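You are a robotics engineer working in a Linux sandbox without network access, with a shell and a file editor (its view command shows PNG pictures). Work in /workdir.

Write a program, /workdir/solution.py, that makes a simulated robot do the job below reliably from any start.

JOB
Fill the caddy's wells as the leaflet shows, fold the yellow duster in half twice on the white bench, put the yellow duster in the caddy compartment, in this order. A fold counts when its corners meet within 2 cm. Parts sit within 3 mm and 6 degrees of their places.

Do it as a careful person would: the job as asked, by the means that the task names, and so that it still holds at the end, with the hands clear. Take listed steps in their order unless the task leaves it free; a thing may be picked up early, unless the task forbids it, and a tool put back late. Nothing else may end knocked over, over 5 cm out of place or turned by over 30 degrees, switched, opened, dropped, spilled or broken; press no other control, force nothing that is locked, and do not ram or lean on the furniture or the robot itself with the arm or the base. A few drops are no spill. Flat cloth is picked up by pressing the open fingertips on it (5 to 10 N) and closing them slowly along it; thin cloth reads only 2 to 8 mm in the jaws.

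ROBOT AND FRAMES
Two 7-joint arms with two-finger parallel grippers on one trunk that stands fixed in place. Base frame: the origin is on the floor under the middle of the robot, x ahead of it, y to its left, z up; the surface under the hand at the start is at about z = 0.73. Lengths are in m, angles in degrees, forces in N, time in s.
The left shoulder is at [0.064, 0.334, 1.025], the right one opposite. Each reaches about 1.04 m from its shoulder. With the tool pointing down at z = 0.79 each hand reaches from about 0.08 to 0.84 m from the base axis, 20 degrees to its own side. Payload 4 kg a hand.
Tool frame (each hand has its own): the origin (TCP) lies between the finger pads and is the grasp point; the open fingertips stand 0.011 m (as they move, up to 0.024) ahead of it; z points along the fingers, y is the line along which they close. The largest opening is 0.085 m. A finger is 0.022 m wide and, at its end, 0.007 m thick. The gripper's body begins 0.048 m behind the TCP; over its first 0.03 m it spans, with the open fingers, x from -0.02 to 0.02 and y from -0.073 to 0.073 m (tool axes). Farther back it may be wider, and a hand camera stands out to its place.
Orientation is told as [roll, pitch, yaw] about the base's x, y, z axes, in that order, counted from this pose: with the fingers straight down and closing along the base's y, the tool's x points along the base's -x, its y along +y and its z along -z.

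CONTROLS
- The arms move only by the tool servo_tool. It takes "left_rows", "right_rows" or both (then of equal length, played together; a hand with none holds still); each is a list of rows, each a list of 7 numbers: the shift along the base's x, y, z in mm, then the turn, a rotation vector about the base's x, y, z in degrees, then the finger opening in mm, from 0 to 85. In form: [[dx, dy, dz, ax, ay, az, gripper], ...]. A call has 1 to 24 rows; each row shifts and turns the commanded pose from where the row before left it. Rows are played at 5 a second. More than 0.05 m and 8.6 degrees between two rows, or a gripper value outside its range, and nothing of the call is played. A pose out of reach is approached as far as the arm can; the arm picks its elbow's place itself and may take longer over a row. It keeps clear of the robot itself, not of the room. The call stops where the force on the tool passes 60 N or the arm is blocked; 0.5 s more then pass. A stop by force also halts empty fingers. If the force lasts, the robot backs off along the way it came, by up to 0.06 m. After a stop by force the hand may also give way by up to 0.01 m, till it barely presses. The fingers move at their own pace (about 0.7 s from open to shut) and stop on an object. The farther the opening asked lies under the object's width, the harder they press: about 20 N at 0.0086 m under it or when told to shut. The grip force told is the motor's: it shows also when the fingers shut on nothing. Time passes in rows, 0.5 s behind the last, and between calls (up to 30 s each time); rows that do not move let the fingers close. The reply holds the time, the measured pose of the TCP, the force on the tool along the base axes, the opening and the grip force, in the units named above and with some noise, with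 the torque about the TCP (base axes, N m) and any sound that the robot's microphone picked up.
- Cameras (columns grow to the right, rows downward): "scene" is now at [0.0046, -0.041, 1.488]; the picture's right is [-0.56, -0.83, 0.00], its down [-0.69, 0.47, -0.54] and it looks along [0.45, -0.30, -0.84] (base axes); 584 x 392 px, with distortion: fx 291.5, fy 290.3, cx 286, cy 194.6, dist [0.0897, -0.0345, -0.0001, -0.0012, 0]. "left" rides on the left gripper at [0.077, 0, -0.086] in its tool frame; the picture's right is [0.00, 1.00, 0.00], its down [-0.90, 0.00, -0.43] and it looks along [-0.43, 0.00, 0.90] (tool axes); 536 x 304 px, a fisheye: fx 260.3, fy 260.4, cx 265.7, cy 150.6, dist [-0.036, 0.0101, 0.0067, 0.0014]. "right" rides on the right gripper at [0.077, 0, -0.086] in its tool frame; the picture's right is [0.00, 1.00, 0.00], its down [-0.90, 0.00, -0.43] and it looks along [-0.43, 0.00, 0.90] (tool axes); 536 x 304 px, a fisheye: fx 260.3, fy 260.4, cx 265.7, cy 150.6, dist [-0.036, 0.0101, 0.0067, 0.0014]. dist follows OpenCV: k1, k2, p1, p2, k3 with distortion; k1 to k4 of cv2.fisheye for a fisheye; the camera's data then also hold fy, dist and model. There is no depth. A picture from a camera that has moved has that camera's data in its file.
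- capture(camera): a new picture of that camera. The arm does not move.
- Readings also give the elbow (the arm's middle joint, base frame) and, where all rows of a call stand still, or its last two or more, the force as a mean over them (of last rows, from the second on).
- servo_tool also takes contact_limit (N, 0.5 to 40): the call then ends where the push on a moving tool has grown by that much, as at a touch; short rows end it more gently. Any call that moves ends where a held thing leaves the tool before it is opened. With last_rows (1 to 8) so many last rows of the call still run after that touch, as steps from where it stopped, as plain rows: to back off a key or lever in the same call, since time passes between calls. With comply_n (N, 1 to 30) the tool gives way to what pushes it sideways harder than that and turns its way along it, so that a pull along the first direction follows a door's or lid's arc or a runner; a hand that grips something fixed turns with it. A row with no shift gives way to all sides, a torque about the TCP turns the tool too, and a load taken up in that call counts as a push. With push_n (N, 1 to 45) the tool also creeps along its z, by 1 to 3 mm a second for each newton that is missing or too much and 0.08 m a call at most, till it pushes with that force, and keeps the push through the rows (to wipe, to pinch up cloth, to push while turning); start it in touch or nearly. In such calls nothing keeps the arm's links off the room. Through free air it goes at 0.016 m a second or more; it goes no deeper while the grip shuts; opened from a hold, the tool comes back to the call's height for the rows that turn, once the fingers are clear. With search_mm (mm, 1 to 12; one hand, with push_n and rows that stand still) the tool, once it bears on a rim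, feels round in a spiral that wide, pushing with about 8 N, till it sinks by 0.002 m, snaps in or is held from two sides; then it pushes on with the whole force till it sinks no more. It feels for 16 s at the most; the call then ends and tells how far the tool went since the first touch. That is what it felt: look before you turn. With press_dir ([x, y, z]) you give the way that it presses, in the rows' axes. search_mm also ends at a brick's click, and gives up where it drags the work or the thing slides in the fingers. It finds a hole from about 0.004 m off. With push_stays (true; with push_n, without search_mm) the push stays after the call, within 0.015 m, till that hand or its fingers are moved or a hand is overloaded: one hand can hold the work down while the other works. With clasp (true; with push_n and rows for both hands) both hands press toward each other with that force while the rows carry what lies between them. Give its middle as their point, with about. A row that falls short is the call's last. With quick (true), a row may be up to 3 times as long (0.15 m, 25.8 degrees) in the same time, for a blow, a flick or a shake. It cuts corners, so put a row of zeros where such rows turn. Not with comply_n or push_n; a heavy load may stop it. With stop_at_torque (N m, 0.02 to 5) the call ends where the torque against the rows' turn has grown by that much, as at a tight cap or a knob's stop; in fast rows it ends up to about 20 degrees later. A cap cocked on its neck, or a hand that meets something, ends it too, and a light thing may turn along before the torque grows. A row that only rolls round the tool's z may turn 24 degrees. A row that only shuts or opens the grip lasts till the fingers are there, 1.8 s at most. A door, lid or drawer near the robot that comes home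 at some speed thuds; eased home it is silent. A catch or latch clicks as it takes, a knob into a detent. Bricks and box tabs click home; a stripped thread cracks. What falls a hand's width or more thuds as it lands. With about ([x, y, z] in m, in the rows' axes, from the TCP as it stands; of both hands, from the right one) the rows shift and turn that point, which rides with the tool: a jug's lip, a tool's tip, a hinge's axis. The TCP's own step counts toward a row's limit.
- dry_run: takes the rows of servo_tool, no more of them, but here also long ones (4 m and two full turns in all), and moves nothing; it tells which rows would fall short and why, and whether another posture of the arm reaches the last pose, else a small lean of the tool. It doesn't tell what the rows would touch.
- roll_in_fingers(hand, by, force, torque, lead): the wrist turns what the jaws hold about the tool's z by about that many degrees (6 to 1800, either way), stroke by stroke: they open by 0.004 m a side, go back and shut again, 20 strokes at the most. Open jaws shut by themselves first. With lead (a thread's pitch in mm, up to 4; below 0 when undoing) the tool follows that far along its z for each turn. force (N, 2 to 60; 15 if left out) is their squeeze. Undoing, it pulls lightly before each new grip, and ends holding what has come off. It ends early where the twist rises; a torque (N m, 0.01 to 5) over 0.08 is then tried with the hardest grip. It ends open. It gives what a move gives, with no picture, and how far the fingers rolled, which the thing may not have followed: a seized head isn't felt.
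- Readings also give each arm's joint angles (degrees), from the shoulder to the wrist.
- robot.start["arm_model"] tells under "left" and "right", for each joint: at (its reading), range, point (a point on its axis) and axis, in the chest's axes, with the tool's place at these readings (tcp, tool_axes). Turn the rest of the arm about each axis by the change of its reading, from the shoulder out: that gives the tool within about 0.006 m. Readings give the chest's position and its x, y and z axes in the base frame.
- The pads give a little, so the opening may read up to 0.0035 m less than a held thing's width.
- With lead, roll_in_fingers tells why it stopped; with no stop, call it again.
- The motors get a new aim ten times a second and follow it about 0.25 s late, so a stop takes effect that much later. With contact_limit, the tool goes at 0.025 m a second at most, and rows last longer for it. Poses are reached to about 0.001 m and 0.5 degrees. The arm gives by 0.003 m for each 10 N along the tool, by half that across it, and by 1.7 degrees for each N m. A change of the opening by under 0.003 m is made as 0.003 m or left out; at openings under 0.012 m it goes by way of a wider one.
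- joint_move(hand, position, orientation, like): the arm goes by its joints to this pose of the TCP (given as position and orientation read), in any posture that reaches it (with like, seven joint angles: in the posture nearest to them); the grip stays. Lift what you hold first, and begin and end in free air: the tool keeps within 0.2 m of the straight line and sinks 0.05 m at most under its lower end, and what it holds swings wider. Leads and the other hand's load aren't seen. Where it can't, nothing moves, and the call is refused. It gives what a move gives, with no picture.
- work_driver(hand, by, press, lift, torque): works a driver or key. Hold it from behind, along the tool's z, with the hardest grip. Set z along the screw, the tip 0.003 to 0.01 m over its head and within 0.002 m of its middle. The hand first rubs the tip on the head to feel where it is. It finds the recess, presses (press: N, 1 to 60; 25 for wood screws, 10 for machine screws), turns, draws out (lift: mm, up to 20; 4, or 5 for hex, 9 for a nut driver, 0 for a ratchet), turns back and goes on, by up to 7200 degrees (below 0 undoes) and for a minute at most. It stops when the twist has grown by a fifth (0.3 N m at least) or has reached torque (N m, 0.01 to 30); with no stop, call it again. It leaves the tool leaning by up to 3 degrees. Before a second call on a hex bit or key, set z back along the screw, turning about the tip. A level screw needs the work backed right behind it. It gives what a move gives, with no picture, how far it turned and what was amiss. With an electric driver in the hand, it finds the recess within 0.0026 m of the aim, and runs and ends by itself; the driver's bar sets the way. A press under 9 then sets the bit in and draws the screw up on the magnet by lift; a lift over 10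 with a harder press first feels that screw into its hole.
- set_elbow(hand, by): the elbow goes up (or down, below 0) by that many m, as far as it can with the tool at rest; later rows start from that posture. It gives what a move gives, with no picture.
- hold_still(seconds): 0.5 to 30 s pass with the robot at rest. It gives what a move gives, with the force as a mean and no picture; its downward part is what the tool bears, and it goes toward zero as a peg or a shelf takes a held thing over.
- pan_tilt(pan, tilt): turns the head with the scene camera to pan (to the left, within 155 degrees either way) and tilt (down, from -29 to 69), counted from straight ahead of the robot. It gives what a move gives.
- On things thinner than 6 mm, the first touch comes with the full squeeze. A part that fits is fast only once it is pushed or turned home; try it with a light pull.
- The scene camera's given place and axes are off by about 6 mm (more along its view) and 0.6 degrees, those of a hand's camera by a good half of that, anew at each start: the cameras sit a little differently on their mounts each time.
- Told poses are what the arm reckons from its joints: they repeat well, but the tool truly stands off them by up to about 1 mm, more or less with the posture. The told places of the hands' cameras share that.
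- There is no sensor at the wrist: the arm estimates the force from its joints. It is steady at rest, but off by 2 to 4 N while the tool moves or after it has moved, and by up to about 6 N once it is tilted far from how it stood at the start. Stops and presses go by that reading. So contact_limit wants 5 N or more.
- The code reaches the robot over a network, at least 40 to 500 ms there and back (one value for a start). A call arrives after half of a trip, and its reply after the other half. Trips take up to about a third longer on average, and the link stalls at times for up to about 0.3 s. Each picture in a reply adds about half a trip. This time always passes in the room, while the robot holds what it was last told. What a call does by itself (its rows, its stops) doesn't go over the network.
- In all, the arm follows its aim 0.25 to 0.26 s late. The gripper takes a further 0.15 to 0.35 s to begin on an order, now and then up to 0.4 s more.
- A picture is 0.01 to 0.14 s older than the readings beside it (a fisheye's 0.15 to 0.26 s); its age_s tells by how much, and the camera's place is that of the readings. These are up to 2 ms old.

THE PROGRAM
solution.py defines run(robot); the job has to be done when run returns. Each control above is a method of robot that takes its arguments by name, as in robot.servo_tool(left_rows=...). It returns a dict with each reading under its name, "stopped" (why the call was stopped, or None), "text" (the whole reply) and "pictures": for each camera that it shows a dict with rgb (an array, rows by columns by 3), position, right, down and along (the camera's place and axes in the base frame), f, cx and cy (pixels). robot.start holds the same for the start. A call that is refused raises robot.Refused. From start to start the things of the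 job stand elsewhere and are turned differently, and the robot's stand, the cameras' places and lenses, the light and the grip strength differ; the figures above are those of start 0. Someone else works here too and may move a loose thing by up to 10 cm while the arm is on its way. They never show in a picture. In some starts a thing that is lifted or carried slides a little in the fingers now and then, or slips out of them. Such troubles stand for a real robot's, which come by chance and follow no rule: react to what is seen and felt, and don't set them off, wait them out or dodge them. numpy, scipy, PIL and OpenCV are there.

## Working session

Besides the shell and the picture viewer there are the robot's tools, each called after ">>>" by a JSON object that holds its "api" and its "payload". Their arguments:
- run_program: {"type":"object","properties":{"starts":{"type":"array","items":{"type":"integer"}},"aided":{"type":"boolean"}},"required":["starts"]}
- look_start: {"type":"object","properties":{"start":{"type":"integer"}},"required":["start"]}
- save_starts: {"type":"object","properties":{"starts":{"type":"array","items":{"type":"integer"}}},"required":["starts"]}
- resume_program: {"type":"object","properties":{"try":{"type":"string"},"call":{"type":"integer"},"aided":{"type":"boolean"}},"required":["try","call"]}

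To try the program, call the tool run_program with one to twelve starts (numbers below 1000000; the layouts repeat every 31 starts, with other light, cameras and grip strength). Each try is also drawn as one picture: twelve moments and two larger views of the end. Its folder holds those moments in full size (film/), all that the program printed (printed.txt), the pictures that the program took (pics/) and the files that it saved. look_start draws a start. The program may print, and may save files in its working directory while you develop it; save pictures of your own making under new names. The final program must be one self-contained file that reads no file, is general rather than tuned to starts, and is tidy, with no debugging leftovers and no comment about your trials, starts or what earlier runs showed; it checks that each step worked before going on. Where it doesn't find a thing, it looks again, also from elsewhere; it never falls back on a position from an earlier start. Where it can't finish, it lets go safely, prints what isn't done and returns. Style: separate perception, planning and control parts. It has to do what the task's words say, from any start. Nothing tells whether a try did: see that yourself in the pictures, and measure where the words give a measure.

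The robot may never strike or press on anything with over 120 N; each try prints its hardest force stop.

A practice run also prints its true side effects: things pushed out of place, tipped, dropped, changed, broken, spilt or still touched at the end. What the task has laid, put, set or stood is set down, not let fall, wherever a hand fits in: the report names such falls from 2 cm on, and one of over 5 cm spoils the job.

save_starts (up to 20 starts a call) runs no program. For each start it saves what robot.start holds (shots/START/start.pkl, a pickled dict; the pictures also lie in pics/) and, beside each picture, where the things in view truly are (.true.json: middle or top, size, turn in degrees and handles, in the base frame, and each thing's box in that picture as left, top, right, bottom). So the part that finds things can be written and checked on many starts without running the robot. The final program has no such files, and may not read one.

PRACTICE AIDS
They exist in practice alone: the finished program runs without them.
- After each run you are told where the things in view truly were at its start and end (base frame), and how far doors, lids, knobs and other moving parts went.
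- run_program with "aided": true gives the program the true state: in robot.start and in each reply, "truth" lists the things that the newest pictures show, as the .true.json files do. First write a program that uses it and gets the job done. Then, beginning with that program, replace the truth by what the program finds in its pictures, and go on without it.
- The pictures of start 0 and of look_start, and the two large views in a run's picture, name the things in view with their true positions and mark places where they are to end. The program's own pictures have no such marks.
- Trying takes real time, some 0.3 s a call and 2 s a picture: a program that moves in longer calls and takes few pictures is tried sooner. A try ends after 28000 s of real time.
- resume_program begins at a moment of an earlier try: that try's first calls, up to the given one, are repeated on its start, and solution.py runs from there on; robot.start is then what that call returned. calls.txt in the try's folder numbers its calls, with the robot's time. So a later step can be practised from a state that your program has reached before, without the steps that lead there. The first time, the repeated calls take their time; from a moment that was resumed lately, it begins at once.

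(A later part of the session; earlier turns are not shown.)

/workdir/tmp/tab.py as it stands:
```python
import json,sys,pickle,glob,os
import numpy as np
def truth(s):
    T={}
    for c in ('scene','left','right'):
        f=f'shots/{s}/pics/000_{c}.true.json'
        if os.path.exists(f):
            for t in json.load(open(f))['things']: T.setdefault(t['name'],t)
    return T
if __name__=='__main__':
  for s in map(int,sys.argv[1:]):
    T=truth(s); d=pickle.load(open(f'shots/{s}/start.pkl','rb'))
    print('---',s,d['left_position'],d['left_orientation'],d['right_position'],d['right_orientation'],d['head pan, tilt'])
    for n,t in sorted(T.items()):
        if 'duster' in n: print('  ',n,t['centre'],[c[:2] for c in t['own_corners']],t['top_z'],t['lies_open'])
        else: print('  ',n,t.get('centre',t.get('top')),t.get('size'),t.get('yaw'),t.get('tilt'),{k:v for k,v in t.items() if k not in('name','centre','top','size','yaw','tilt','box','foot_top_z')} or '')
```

```bash
cd /workdir && cat exp/dbg.py exp/s1.py tmp/dev.py tmp/ba.py tmp/fake.py
```

```text
import os as _os, pickle as _pk, time as _time, traceback as _tb
START=int(_os.getcwd().split('start')[-1].split('_')[0]) if 'start' in _os.getcwd() else 0
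_LOG=open('log.txt','w'); _RIG=[None]; TRUTH={}
def log(*a):
    with np.printoptions(precision=4,suppress=True,linewidth=220): print('%6.1f'%(_RIG[0].reply['time'] if _RIG[0] else 0),*a,file=_LOG,flush=True)
class _Spy:
    def __init__(s,r): s._r=r; s.n=0; s.last=r.start; s._t(r.start)
    def _t(s,o): TRUTH.update({t['name']:t for t in o.get('truth',[])})
    def __getattr__(s,k):
        f=getattr(s._r,k)
        if k in('start','Refused'): return f
        def call(**a):
            s.n+=1; o=f(**a); s.last=o; s._t(o)
            if o.get('stopped'): log('STOP',s.n,k,o['stopped'][:110])
            if k=='dry_run' and any('would fall short' in x for x in o): log('DRY',s.n,o['text'][:260].replace('\n',' '))
            if 'sound' in o['text'].lower() or 'thud' in o['text'].lower(): log('SOUND',s.n,[l for l in o['text'].split('\n') if 'sound' in l.lower() or 'thud' in l.lower()])
            return o
        return call
_init=Rig.__init__
def _init2(s,r): _init(s,r); _RIG[0]=s
Rig.__init__=_init2
_view=Rig.view_of
def _view2(s,camera,picture):
    v=_view(s,camera,picture); v.tag='%03d_%s'%(s.robot.n,camera)
    import inspect
    _pk.dump(dict(pic={k:x for k,x in picture.items()},tool=None if v.tool is None else tuple(v.tool),opening=v.opening,mount=s.mount.get(camera),truth=s.robot.last.get('truth'),time=s.reply['time'],
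                  by=[f.function for f in inspect.stack()[1:6]]),open('v_'+v.tag+'.pkl','wb'))
    return v
Rig.view_of=_view2
_play=Rig.play
def _play2(s,tracks,**o):
    r=_play(s,tracks,**o)
    if r and 'fell short' in r: log('SHORT',s.robot.n,[(h,s.pose[h].p,tracks[h][-1][0].p,np.round(s.reply[h+'_joint angles'])) for h in tracks],s.reply['text'][:200].replace('\n',' '))
    return r
Rig.play=_play2
_run=globals().get('run')
def run(robot):
    try: (globals().get('run2') or _run)(_Spy(robot))
    except Exception: log('EXC',_tb.format_exc()[-700:].replace('\n',' | '))
    log('END cpu',round(_time.process_time()))
class Sc: pass
def run2(robot):
    T=Rig(robot); V=[T.view_of(c,p) for c,p in robot.start['pictures'].items()]
    S=Sc(); S.bench,_=find_bench(V); S.caddy=find_caddy(V,S.bench); S.leaflet,_=find_leaflet(V,S.bench); S.parts={}; S.surveyed=False
    ter=Terrain(S,0.02)
    def go(h,goal,w=None):
        r=route(ter,h,T.aim[h],goal,hand_skin(0.085),T.last_joint(h)); st=T.follow({h:r},w); log('go',h,len(r),goal.p,st,np.round(T.reply[h+'_joint angles']))
    B=S.bench; h='right' if abs(heading(B.R[:,0]))<0.3 else 'left'
    go(OTHER[h],parking(OTHER[h],B))
    def look(xy,z,side,tilt=0,w=None):
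        go(h,leaned_into_reach(h,level(xy,z),tool_frame(side,tilt)),w); T.look(h)
    m=place(S.caddy,[0.06,0,0]); b=heading(m-SHOULDER[h]); sg=1 if wrist_roll(h,T.aim[h])>0 else -1
    for a,z,w in ((140,0.87,0.085),(50,0.87,0.0),(-40,0.87,0.04),(-130,0.87,0.085)) if START%2 else ((140,0.87,0.085),(50,0.87,0.0)):
        look(m,z,along(b+sg*np.radians(a)),0,w)
    T.grip([h],0.085)
    f,l=B.R[:,0],B.R[:,1]
    s=l if (wrist_roll(h,Pose(m,tool_frame(l)))>0)==(wrist_roll(h,T.aim[h])>0) else -l
    for x,y in ((0.02,0.02),(0.02,0.18),(0.02,0.32)):
        look(place(B,[x,y,0]),0.92,s)
    look(place(B,[0.10,0.31,0]),0.90,-f+s*0.6)
    look(place(B,[0.04,0.0,0]),0.90,-f+s*0.6)
    T.look('scene')
import sys,glob,json,pickle,os
sys.path.insert(0,'/workdir/tmp')
from mont import mont
import tab
for _f in sorted(glob.glob('/workdir/src/*.py')): exec(compile(open(_f).read(),_f,'exec'))
np.set_printoptions(precision=4,suppress=True,linewidth=200)
CAM_IN_TOOL=Pose(np.array([0.077,0,-0.086]),np.array([[0,1,0],[-0.9028,0,-0.43],[-0.43,0,0.9028]]).T)
def loadv(png,opening=0.085,mount=(0,)*6):
    p=json.load(open(png[:-4]+'.json')); p['rgb']=cv2.imread(png)[...,::-1].copy()
    v=View(p)
    if 'scene' in png: return v
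    return View(p,compose(v.told,inverse(CAM_IN_TOOL)),opening,mount)
def show(v,S=2,mask=False):
    im=np.clip(v.colour[...,::-1]*220,0,255).astype(np.uint8)
    if mask: im[...,2]=np.where(v.valid>0,im[...,2],160)
    return cv2.resize(im,None,fx=S,fy=S,interpolation=cv2.INTER_CUBIC)
def dots(im,px,S=2,c=(0,255,0),r=1):
    for p in np.reshape(px,(-1,2)):
        if np.all(abs(p)<5000): cv2.circle(im,tuple(np.round(((p+0.5)*S-0.5)*16).astype(int)),int(r*16),c,-1,cv2.LINE_AA,4)
    return im
def start_views(s):
    d=pickle.load(open(f'/workdir/shots/{s}/start.pkl','rb')); V={'scene':View(d['pictures']['scene'])}
    for h in HANDS:
        V[h]=View(d['pictures'][h],Pose(np.array(d[h+'_position']),Rotation.from_euler('xyz',d[h+'_orientation'],degrees=True).as_matrix()@np.diag([-1.,1,-1])),0.085)
    return V
def tframe(t,z=None):
    p=t.get('centre',t.get('top')); return upright(p[0],p[1],p[2] if z is None else z,np.radians(t['yaw']+90))
def pview(f,mount=None):
    d=pickle.load(open(f,'rb')); m=mount if mount is not None else d['mount']
    v=View(d['pic']) if d['tool'] is None else View(d['pic'],Pose(*d['tool']),d['opening'],m)
    v.tag=os.path.basename(f)[2:-4]; v.truth={t['name']:t for t in d['truth'] or []}; v.by=d['by']; v.time=d['time']; return v
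def run_views(d,mount=None): return [pview(f,mount) for f in sorted(glob.glob(f'/workdir/runs/{d}/v_*.pkl'))]
def starts_of(n): return sorted(int(x.split('start')[1]) for x in glob.glob(f'/workdir/runs/{n}_start*'))
from dev import *
def calib(V,C,z=0.001):
    def model(x): return [o for v in V for o in caddy_outlines(v.mounted(x[4:]),upright(*x[:4]),range(5))]
    return fit_outlines(model,np.r_[C.p[:2],.765,heading(C.R[:,0]),np.zeros(6)],np.r_[.003,.003,z,.02,[.003]*3,[.006]*3],(8,6,4,3,2,2))
def fingers(v,g):
    y,z=v.opening/2+g[3],fingertip(v.opening)+g[2]; out=[]
    for s in (1,-1):
        P=np.array([[.011+g[4],s*(y+.006),z],[.011+g[4],s*y,z],[-.011-g[4],s*y,z],[-.011-g[4],s*y,z-.03]])+[g[0],g[1],0]
        out+=[segment(P[0],P[1],6),segment(P[1],P[2],12),segment(P[2],P[3],16)]
    return placed_outline(v,v.tool,joined(out))
if __name__=='__main__':
  R=[];out=[]
  for s in starts_of('023'):
    A=run_views(f'023_start{s}'); V=A[3:-1]; C=tframe(tab.truth(s)['wooden caddy']); n=4 if s%2 else 2
    f=calib(V,C); g=calib(V[:n],C,0.0002); m=f.values[4:]
    W=[v.mounted(m) for v in V if v.opening>.08]
    for v in W: v.valid=np.ones_like(v.valid)
    h=fit_outlines(lambda x:[fingers(v,x) for v in W],np.zeros(5),[.001]*5,(3,2,2)); R.append(h.values*1000)
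    print(s,n,'d',((g.values-f.values)[[0,1,4,5,6]]*1000).round(1),np.degrees((g.values-f.values)[7:]).round(2),'z',round(f.values[2]*1000-765,1),'fing',(h.values*1000).round(2),round(h.share,2),round(h.scatter,2),W[0].opening)
    if s in(1,16): v=W[0]; out.append(dots(show(v,4),v.project(fingers(v,h.values).points),4,r=1.5)[660:1150,480:1700])
  print(np.mean(R,0).round(2),np.std(R,0).round(2)); mont(out,'tmp/m.png',1,1)
"""kinematic stand-in for the robot to catch plain errors"""
import pickle,numpy as np,sys,os
from scipy.spatial.transform import Rotation as R
class Fake:
    class Refused(Exception): pass
    def __init__(s,k):
        s.start=pickle.load(open(f'/workdir/shots/{k}/start.pkl','rb')); s.o=dict(s.start); s.o['stopped']=None; s.o['text']=''
    def servo_tool(s,**a):
        o=dict(s.o)
        for h in('left','right'):
            rows=a.get(h+'_rows',[]); assert len(rows)<=24
            for r in rows:
                assert np.linalg.norm(r[:3])<=50 and np.linalg.norm(r[3:6])<=8.6 and 0<=r[6]<=85,r
                o[h+'_position']=list(np.array(o[h+'_position'])+np.array(r[:3])/1000); o[h+'_orientation']=list((R.from_rotvec(r[3:6],degrees=True)*R.from_euler('xyz',o[h+'_orientation'],degrees=True)).as_euler('xyz',degrees=True)); o[h+'_gripper_width']=r[6]/1000
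                q=list(o[h+'_joint angles']); q[6]+=r[5]*(-1 if h=='left' else 1); o[h+'_joint angles']=q
        o['time']+=0.5+0.2*max(len(a.get(h+'_rows',[])) for h in('left','right')); s.o=o; return o
    def hold_still(s,seconds): s.o=dict(s.o); s.o['time']+=seconds; return s.o
    def capture(s,camera): return {'pictures':s.start['pictures'],'text':''}
    def dry_run(s,**a): return {'text':''}
if __name__=='__main__':
    os.makedirs('/tmp/fk_start%s'%sys.argv[1],exist_ok=True); os.chdir('/tmp/fk_start%s'%sys.argv[1]); sys.path.insert(0,'/workdir'); import solution; solution.run(Fake(int(sys.argv[1]))); print(open('log.txt').read())
```

View /workdir/start0/pics/000_scene.png

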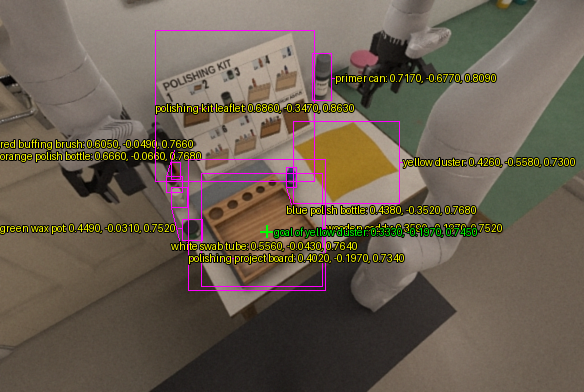

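```bash
cd /workdir && cat exp/lib.py; echo -------; cat exp/e17.py; echo ------; cat exp/e19.py
```

```text
import os, time
from collections import namedtuple
import cv2
import numpy as np
from scipy.spatial.transform import Rotation

START=int(os.getcwd().split('start')[-1].split('_')[0]) if 'start' in os.getcwd() else 0
LOG=open('log.txt','w')
def log(*a):
    with np.printoptions(precision=3,suppress=True,linewidth=200): print(*a,file=LOG,flush=True)
def truth(o): return {t['name']:t for t in o.get('truth',[])}

HANDS = ("left", "right")
UP = np.array([0.0, 0.0, 1.0])
SHOULDER = {"left": np.array([0.06, 0.33, 1.025]), "right": np.array([0.06, -0.33, 1.025])}
WRIST_BACK = 0.31
STRETCH = (0.28, 0.703)
Pose = namedtuple("Pose", "p R")
def unit(v):
    v = np.asarray(v, float); return v / np.linalg.norm(v)
def flat(v): return np.array([v[0], v[1], 0.0])
def wrap(a): return (a + np.pi) % (2 * np.pi) - np.pi
def turn(v): return Rotation.from_rotvec(v).as_matrix()
def turn_vector(R): return Rotation.from_matrix(R).as_rotvec()
def heading(v): return np.arctan2(v[1], v[0])
def along(a): return np.array([np.cos(a), np.sin(a), 0.0])
def tool_frame(side, tilt=0.0):
    x = unit(flat(side)); y = np.cross(-UP, x); t = np.radians(tilt)
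    return np.column_stack([x * np.cos(t) + UP * np.sin(t), y, x * np.sin(t) - UP * np.cos(t)])
def swing_twist(R):
    axis = np.cross(-UP, R[:, 2]); size = np.linalg.norm(axis)
    swing = axis / size * np.arctan2(size, -R[2, 2]) if size > 1e-9 else axis
    return swing, heading(turn(-swing) @ R[:, 0])
def fingertip(w): return np.sqrt(0.0575**2 - (w / 2 - 0.0057)**2) - 0.033
def wrist(hand, pose): return pose.p - WRIST_BACK * pose.R[:, 2] - SHOULDER[hand]
def in_reach(hand, pose): return STRETCH[0] <= np.linalg.norm(wrist(hand, pose)) <= STRETCH[1]
def wrist_roll(hand, pose): return wrap(swing_twist(pose.R)[1] - heading(wrist(hand, pose)))
def within_reach(hand, point, R, local):
    """The pose that puts a tool point on a world point, leaning no more than the reach asks."""
    pose = Pose(point - R @ local, R)
    arm = wrist(hand, pose)
    axis = unit(np.cross(-R[:, 2], -arm)) * (1 if np.linalg.norm(arm) > STRETCH[1] else -1)
    for lean in np.radians(np.arange(0, 60, 0.5)):
        Q = turn(axis * lean) @ R
        pose = Pose(point - Q @ local, Q)
        if in_reach(hand, pose): break
    return pose
def hand_points(w):
    P = []
    for sx in (-1, 1):
        for sy in (-1, 1):
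            t = fingertip(w)
            P += [(0.011*sx, (w/2+0.007)*sy, t), (0.011*sx, (w/2+0.013)*sy, t-0.012), (0.014*sx, (w/2+0.028)*sy, t-0.045),
                  (0.02*sx, (0.055+w*0.21)*sy, -0.048), (0.02*sx, (0.055+w*0.21)*sy, -0.085), (0.038*sx, 0.043*sy, -0.09), (0.04*sx, 0.04*sy, -0.15), (0.04*sx, 0.04*sy, -0.35)]
        P += [(0.105, 0.025*sx, -0.075), (0.06, 0.025*sx, -0.06), (0.105, 0.025*sx, -0.125)]
    return np.array(P)

class Rig:
    def __init__(self, robot):
        self.robot = robot
        self.read(robot.start)
        self.aim = dict(self.pose)
        self.opening = {h: min(0.085, self.width(h)) if self.width(h) > 0.012 else 0.0 for h in HANDS}
    def read(self, reply):
        self.reply = reply
        self.pose = {h: Pose(np.array(reply[h + "_position"]),
                             Rotation.from_euler("xyz", reply[h + "_orientation"], degrees=True).as_matrix() @ np.diag([-1.0, 1, -1])) for h in HANDS}
    def width(self, h): return self.reply[h + "_gripper_width"]
    def say(s, t, ns=HANDS):
        for n in ns: log(t,n,'t',s.reply['time'],'p',s.pose[n].p,'err',(s.pose[n].p-s.aim[n].p)*1000,'w',s.width(n),'gf',s.reply[n+'_gripper_force'],'f',s.reply[n+'_ft_force'],'tq',s.reply[n+'_torque'],'q',np.round(s.reply[n+'_joint angles']).astype(int))
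    def wait(self, seconds): self.read(self.robot.hold_still(seconds=seconds))
    def rows(self, hand, track):
        rows, last = [], self.aim[hand]
        for pose, opening in track:
            rows.append([*((pose.p - last.p) * 1000).tolist(), *np.degrees(turn_vector(pose.R @ last.R.T)).tolist(), float(opening * 1000)])
            last = pose
        return rows
    def play(self, tracks, **options):
        count = len(next(iter(tracks.values())))
        for first in range(0, count, 24):
            part = {h: track[first:first + 24] for h, track in tracks.items()}
            self.read(self.robot.servo_tool(**{h + "_rows": self.rows(h, t) for h, t in part.items()}, **options))
            for h, t in part.items(): self.aim[h], self.opening[h] = t[-1]
            stopped = self.reply["stopped"]
            if not stopped and "push_n" not in options and self.astray(tracks):
                self.wait(0.5)
                if self.astray(tracks): stopped = "fell short"; self.say('SHORT', tracks)
            if stopped:
                log('stopped', stopped[:120]); self.aim.update({h: self.pose[h] for h in tracks})
                return stopped
    def astray(self, hands): return any(np.linalg.norm(self.pose[h].p - self.aim[h].p) > 0.009 for h in hands)
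    def between(self, hand, goal):
        start = self.aim[hand]
        (s0, t0), (s1, t1) = swing_twist(start.R), swing_twist(goal.R)
        joint = np.radians(self.reply[hand + "_joint angles"][6]) * (-1 if hand == "left" else 1)
        roll = joint + wrap(wrist_roll(hand, start) - joint)
        twist = wrist_roll(hand, goal) - roll + wrap(heading(wrist(hand, goal)) - heading(wrist(hand, start)))
        if abs(wrap(twist)) < 0.4: twist = wrap(twist)
        at = lambda u: Pose(start.p + (goal.p - start.p) * u, turn(s0 + (s1 - s0) * u) @ tool_frame(along(t0 + twist * u)))
        return at, np.linalg.norm(goal.p - start.p), np.degrees(np.hypot(np.linalg.norm(s1 - s0), twist))
    def move(self, goals, step=0.04, opening=None, **options):
        ways = {h: self.between(h, g) for h, g in goals.items()}
        count = int(max(max(d / step, a / 7.5) for _, d, a in ways.values())) + 1
        shares = [*(np.arange(1, count + 1) / count), 1.0]
        return self.play({h: [(at(u), self.opening[h] if opening is None else opening) for u in shares] for h, (at, _, _) in ways.items()}, **options)
    def shift(self, hands, by, **k): return self.move({h: Pose(self.aim[h].p + by, self.aim[h].R) for h in hands}, **k)
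    def grip(self, hands, opening, rows=3, **options): return self.play({h: [(self.aim[h], opening)] * rows for h in hands}, **options)
    def settle(self, hands):
        self.wait(0.5); self.aim.update({h: self.pose[h] for h in hands})

Pinch = namedtuple("Pinch", "anchor inward R width step pin")
def pinch_pose(g, w, lift=0.0):
    R = turn(np.cross(g.inward, UP) * np.arctan(g.step / (w + 0.007))) @ g.R
    edge = -0.011 * np.sign(g.R[2, 0]) if abs(g.R[2, 0]) > 0.03 else 0.0
    return Pose(g.anchor + UP * lift - R @ [edge, g.pin * np.sign(R[:, 1] @ g.inward) * w / 2, fingertip(w)], R)
def plan_pinch(hand, anchor, inward, width, step=0.0, prefer=None, tilt0=0, pin=1):
    """prefer: side toward which the wrist should lean by tilt0"""
    best = None
    for sign in (1, -1):
        side = np.cross(UP, inward) * sign
        want = -tilt0 * np.sign(side @ prefer) if prefer is not None else 0
        for tilt in np.arange(-35, 51, 1.0):
            g = Pinch(anchor, inward, tool_frame(side, tilt), width, step, pin); pose = pinch_pose(g, width)
            roll = abs(np.degrees(wrist_roll(hand, pose)))
            if in_reach(hand, pose) and roll < 150:
                cost = abs(tilt - want) + roll * 0.1
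                if best is None or cost < best[0]: best = cost, g, tilt
    log('pinch', hand, best and best[2])
    return best[1]
def pinch(rig, grips, force=6, last=0.012):
    hands = list(grips)
    rig.move({h: pinch_pose(g, g.width, 0.05) for h, g in grips.items()}, opening=grips[hands[0]].width)
    rig.settle(hands)
    rig.move({h: pinch_pose(g, g.width, 0.004) for h, g in grips.items()}, step=0.012)
    rig.settle(hands)
    rig.move({h: pinch_pose(g, g.width, 0.003) for h, g in grips.items()})
    rig.grip(hands, grips[hands[0]].width, 6, push_n=force, press_dir=[0, 0, -1])
    sink = {}
    for h, g in grips.items():
        sink[h] = rig.pose[h].p[2] - pinch_pose(g, g.width).p[2] - 0.0003 * force
        rig.aim[h] = pinch_pose(g, g.width, sink[h])
    rig.say('pressed', hands); log('sink', sink)
    w0 = grips[hands[0]].width
    widths = np.linspace(w0, last, int(round((w0 - last) / 0.007)) + 1)
    for a, b in zip(widths, widths[1:]):
        rig.play({h: [(pinch_pose(g, b, sink[h]), a), (pinch_pose(g, b, sink[h]), b)] for h, g in grips.items()})
    rig.say('gathered', hands)
    free = {h: Pose(pinch_pose(g, last, sink[h] + 0.0003 * force + 0.001).p + g.pin * g.inward * last / 2, pinch_pose(g, last).R) for h, g in grips.items()}
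    if rig.play({h: [(free[h], last), (free[h], 0.0), (free[h], 0.0)] for h in hands}): rig.play({h: [(free[h], 0.0), (free[h], 0.0)] for h in hands})
    for _ in range(5):
        before = [rig.width(h) for h in hands]; rig.wait(1.0)
        if np.allclose(before, [rig.width(h) for h in hands], atol=0.0003): break
    rig.say('firm', hands)
    return {h: (rig.aim[h].R.T @ (g.anchor - rig.aim[h].p), rig.aim[h].R) for h, g in grips.items()}
def carry(rig, holds, way, step=0.012, floor=0.734):
    """way: list of {hand: (point, turn vector)}; the first is where the hands are"""
    tracks = {h: [] for h in holds}
    for a, b in zip(way, way[1:]):
        count = int(max(max(np.linalg.norm(b[h][0] - a[h][0]) / step, np.degrees(np.linalg.norm(b[h][1] - a[h][1])) / 4) for h in holds)) + 1
        for u in np.arange(1, count + 1) / count:
            for h, (local, R) in holds.items():
                pose = within_reach(h, a[h][0] + (b[h][0] - a[h][0]) * u, turn(a[h][1] + (b[h][1] - a[h][1]) * u) @ R, local)
                low = (hand_points(0.02)[[i for i in range(38) if hand_points(0.02)[i][2]<0]] @ pose.R[2]).min() + pose.p[2]
                tracks[h].append((Pose(pose.p + UP * max(0, floor - low), pose.R), 0.0))
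    return rig.play(tracks)
def lean_of(R, d): return np.arctan2(-R[:, 2] @ d, -R[2, 2])
def fold_way(grips, holds, targets, d, lean, low=0.012, arch=0.75):
    way = []
    for s, z, l in [(0, 0, 0), (0.05, 0.25, 0), (0.25, 0.8, 0.25), (0.5, 1, 0.6), (0.75, 0.72, 0.9), (0.92, 0.32, 1), (1, 0, 1)]:
        way.append({})
        for h, g in grips.items():
            span = targets[h] - g.anchor
            way[-1][h] = (g.anchor + span * s + UP * (z * arch * np.linalg.norm(span) / 2 + low * s), np.cross(UP, d) * (np.radians(lean) - lean_of(holds[h][1], d)) * l)
    return way
def ridge_way(grips, steps):
    """steps: (middle point, height, turn about the vertical, lean vector)"""
    m = np.mean([g.anchor for g in grips.values()], axis=0); way = []
    for xy, z, a, lean in steps:
        xy = m if xy is None else xy
        way.append({h: (np.r_[xy[:2], m[2] + z] + turn(UP * a) @ (g.anchor - m + unit(g.anchor - m) * (0.002 if z > 0 else 0)),
                        turn_vector(turn(np.cross(UP, lean)) @ turn(UP * a))) for h, g in grips.items()})
    return way
def unpinch(T, grips, sink=-0.002):
    T.move({h: pinch_pose(g, 0.0, sink) for h, g in grips.items()})
    T.play({h: [(pinch_pose(g, x, sink), x) for x in np.linspace(0.008, min(0.085, g.width + 0.012), 12)] for h, g in grips.items()})
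    T.shift(list(grips), UP * 0.04)
def fold_one(T, L, c, w=0.036, F=6):
    Z = np.zeros(3)
    for n in range(3):
        c[:, 2] = 0.731
        pl, pr = (c[0] + c[3]) / 2, (c[1] + c[2]) / 2; e = unit(pr - pl); d = np.cross(UP, e)
        grips = {'left': Pinch(pl + e * 0.016, d, tool_frame(e, 8), w, 0, 0), 'right': Pinch(pr - e * 0.016, d, tool_frame(e, 10), w, 0, 0)}
        if n == 0: T.move({h: pinch_pose(g, w, 0.17) for h, g in grips.items()})
        H = pinch(T, grips, F); c1 = L.rel('pinched', 'right', False)
        fl = np.array([abs((c1[k] - grips[h].anchor) @ d) * 1000 for h, k in (('left', 0), ('left', 3), ('right', 1), ('right', 2))])
        log('REL flanks', fl.round())
        if abs(fl[::2] - fl[1::2]).max() < 9: break
        unpinch(T, grips); c = L.rel('un', 'right', False)
    a = wrap(heading(-L.lf) - heading(e)); y = -0.18
    carry(T, H, ridge_way(grips, [(None, 0, 0, Z), (None, 0.02, 0, Z)]), step=0.004)
    carry(T, H, ridge_way(grips, [(None, 0.02, 0, Z), (None, 0.10, 0, Z), (L.B(-0.335, y), 0.10, a, Z), (L.B(-0.335, y), 0.05, a, Z), (L.B(-0.26, y), 0.04, a, Z), (L.B(-0.19, y), 0.015, a, Z), (L.B(-0.155, y), 0.006, a, Z)]))
    T.grip(HANDS, 0.022); T.shift(HANDS, L.fw * 0.02 + UP * 0.004, step=0.008); T.shift(HANDS, UP * 0.1, step=0.02)
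    T.move({'left': Pose(np.array([0.36, 0.42, 1.0]), tool_frame(along(-0.5)))})
    return L.rel('fold1', 'right')
class Lab:
    def __init__(s, robot):
        s.r = robot; s.tr = truth(robot.start); b = s.tr['white bench']; s.o = np.array(b['top'])
        s.fw = along(np.radians(b['yaw'] + 90)); s.lf = np.cross(UP, s.fw)
    def B(s, x, y): return s.o + s.fw * x + s.lf * y
    def rel(s, tag, cam='left', show=True):
        d = truth(s.r.capture(camera=cam)).get('yellow duster')
        if not d: log('REL', tag, 'not seen'); return
        c0 = np.array(d['own_corners']); c = (c0 - s.o) @ np.array([s.fw, s.lf, UP]).T * 1000; D = np.linalg.norm(c[:, None] - c[None], axis=2)
        log('REL' if show else 'rel', tag, ' '.join('(%d %d %d)' % tuple(np.round(x)) for x in c), 'max', round(D.max()), 'top', round(d['top_z'] * 1000 - 730)); return c0
def run(robot):
    try: run2(robot)
    except Exception as x:
        import traceback; log('EXC', traceback.format_exc()[-400:].replace('\n', ' | '))
-------
def run2(robot):
    T=Rig(robot); L=Lab(robot); c=np.array(L.tr['yellow duster']['own_corners']); Z=np.zeros(3)
    i=START//31
    sg,G,ins,lean,F,low=[(1,0.034,0.06,30,8,0.012),(1,0.034,0.06,0,8,0.012),(1,0.048,0.06,30,8,0.015),(-1,0.034,0.06,15,8,0.012),(1,0.034,0.05,30,12,0.02),(-1,0.036,0.07,0,12,0.008)][i%6]
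    log('variant',sg,G,ins,lean,F,low)
    c=fold_one(T,L,c); h='right'
    ends=[[1,2],[0,3]][::sg]
    far,near=c[ends[0]].mean(0),c[ends[1]].mean(0); far[2]=near[2]=0.732; d=unit(near-far); e=np.cross(UP,d); e*=np.sign(e@-L.fw); K=far-e*0.119+d*0.002; w=G+0.014
    grips={h:plan_pinch(h,K+e*ins+d*G,d,w,0.002)}
    T.move({h:pinch_pose(grips[h],w,0.10)})
    hands=list(grips); m=np.mean([g.anchor for g in grips.values()],0)
    H=pinch(T,grips,F); L.rel('pinched2',h); log('REL w',[(round(T.width(h)*1000,1),round(T.reply[h+'_gripper_force'])) for h in hands])
    span=(near-m)@d-G; tg={h:g.anchor+d*span for h,g in grips.items()}
    way=fold_way(grips,H,tg,d,lean,low=low,arch=0.9)
    carry(T,H,way[:5]); c1=L.rel('over',h)
    sh=flat(c1[ends[1]].mean(0)-near); way=[way[4]]+[{h:(p+sh,r) for h,(p,r) in x.items()} for x in way[5:]]
    carry(T,H,way,step=0.008); L.rel('down2',h)
    T.grip(hands,0.02); L.rel('open',h)
    T.shift(hands,d*0.03+UP*0.012,step=0.008); T.shift(hands,UP*0.08,step=0.02); c=L.rel('fold2',h)
------
def stroke(T,h,p,d,side,z=0.007,back=0.045,ahead=0.008):
    at=lambda s,z:within_reach(h,flat(p+d*s)+UP*(0.73+z),tool_frame(side),np.array([0,0,0.0245]))
    T.move({h:at(-back,0.04)},opening=0.0); T.move({h:at(-back,z+0.003)},step=0.012); T.move({h:at(-back+0.015,z)},step=0.006); T.move({h:at(ahead,z)},step=0.006); T.move({h:at(ahead,0.04)},step=0.015)
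def run2(robot):
    T=Rig(robot); L=Lab(robot); c=np.array(L.tr['yellow duster']['own_corners']); Z=np.zeros(3)
    i=START//31
    sa,sb,F,G3=[(0.0004,0.001,8,0.035),(0.001,0.0015,8,0.045),(0.0015,0.0004,8,0.055),(0.001,0.0004,16,0.035),(0.0015,0.001,16,0.045),(0.0004,0.0015,16,0.028)][i%6]; G=0.034
    log('variant',sa,sb,F,G3)
    c=fold_one(T,L,c); h='right'
    for sg,step in ((-1,sa),(1,sb),(1,0.002)):
        ends=[[1,2],[0,3]][::sg]
        far,near=c[ends[0]].mean(0),c[ends[1]].mean(0); far[2]=near[2]=0.732; d=unit(near-far); e=np.cross(UP,d); e*=np.sign(e@-L.fw); K=far-e*0.119+d*0.002; w=G+0.014
        grips={h:plan_pinch(h,K+e*0.06+d*G,d,w,step)}
        T.move({h:pinch_pose(grips[h],w,0.08)})
        H=pinch(T,grips,F); c1=L.rel('pinched2',h,False); log('REL w',sg,step,round(T.width(h)*1000,1),round(T.reply[h+'_gripper_force']),'other end moved',((c1-c)[ends[1]]@d*1000).round(),'own',((c1-c)[ends[0]]@d*1000).round())
        if sg==1 and T.width(h)>0.0032: break
        T.shift([h],UP*0.003); T.grip([h],0.02); T.shift([h],-d*0.03+UP*0.005,step=0.008); T.shift([h],UP*0.04); stroke(T,h,K+e*0.06,-d,L.fw,z=0.005,back=0.05); c=L.rel('un',h)
    hands=list(grips); m=np.mean([g.anchor for g in grips.values()],0)
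    span=(near-m)@d-G; tg={h:g.anchor+d*span for h,g in grips.items()}
    way=fold_way(grips,H,tg,d,15,low=0.012,arch=0.9)
    carry(T,H,way[:5]); c1=L.rel('over',h,False)
    sh=flat(c1[ends[1]].mean(0)-near); way=[way[4]]+[{h:(p+sh,r) for h,(p,r) in x.items()} for x in way[5:]]
    carry(T,H,way,step=0.008)
    T.grip(hands,0.02)
    T.shift(hands,d*0.03+UP*0.012,step=0.008); T.shift(hands,UP*0.04,step=0.02); c=L.rel('fold2',h)
    m=c[[0,3]].mean(0)
    for s in (0.06,0.018): stroke(T,h,m-e*s,d,L.fw)
    c=L.rel('stroked',h)
    K=c[[0,3]].mean(0)-e*0.06-d*0.122; K[2]=0.734
    g=plan_pinch(h,K+d*G3,d,G3+0.018,0.003); grips={h:g}
    T.move({h:pinch_pose(g,g.width,0.06)}); robot.capture(camera=h)
    H=pinch(T,grips,8); L.rel('pinched3',h); log('REL w3',round(T.width(h)*1000,1),round(T.reply[h+'_gripper_force']))
    cc=L.tr['caddy compartment']; o=np.array(cc['top']); v=along(np.radians(cc['yaw'])); v*=np.sign(v@-d); a=wrap(heading(v)-heading(-d))
    carry(T,H,[{h:(g.anchor,Z)},{h:(g.anchor+UP*0.02,Z)}],step=0.004)
    P=lambda s,z,l=0:{h:(flat(o+v*s)+UP*z,turn_vector(turn(np.cross(UP,v)*l)@turn(UP*a)))}
    carry(T,H,[{h:(g.anchor+UP*0.02,Z)},{h:(g.anchor+UP*0.13+d*0.05,Z)},P(0.1,0.90),P(-0.16,0.90),P(-0.16,0.845)]); L.rel('hang3',h); robot.capture(camera='scene')
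    carry(T,H,[P(-0.16,0.845),P(-0.10,0.83),P(-0.02,0.79,0.15),P(0.035,0.757,0.25)]); L.rel('down3',h)
    T.grip([h],0.025); T.shift([h],v*0.02+UP*0.008,step=0.008); T.shift([h],UP*0.10,step=0.02); L.rel('end',h)
```

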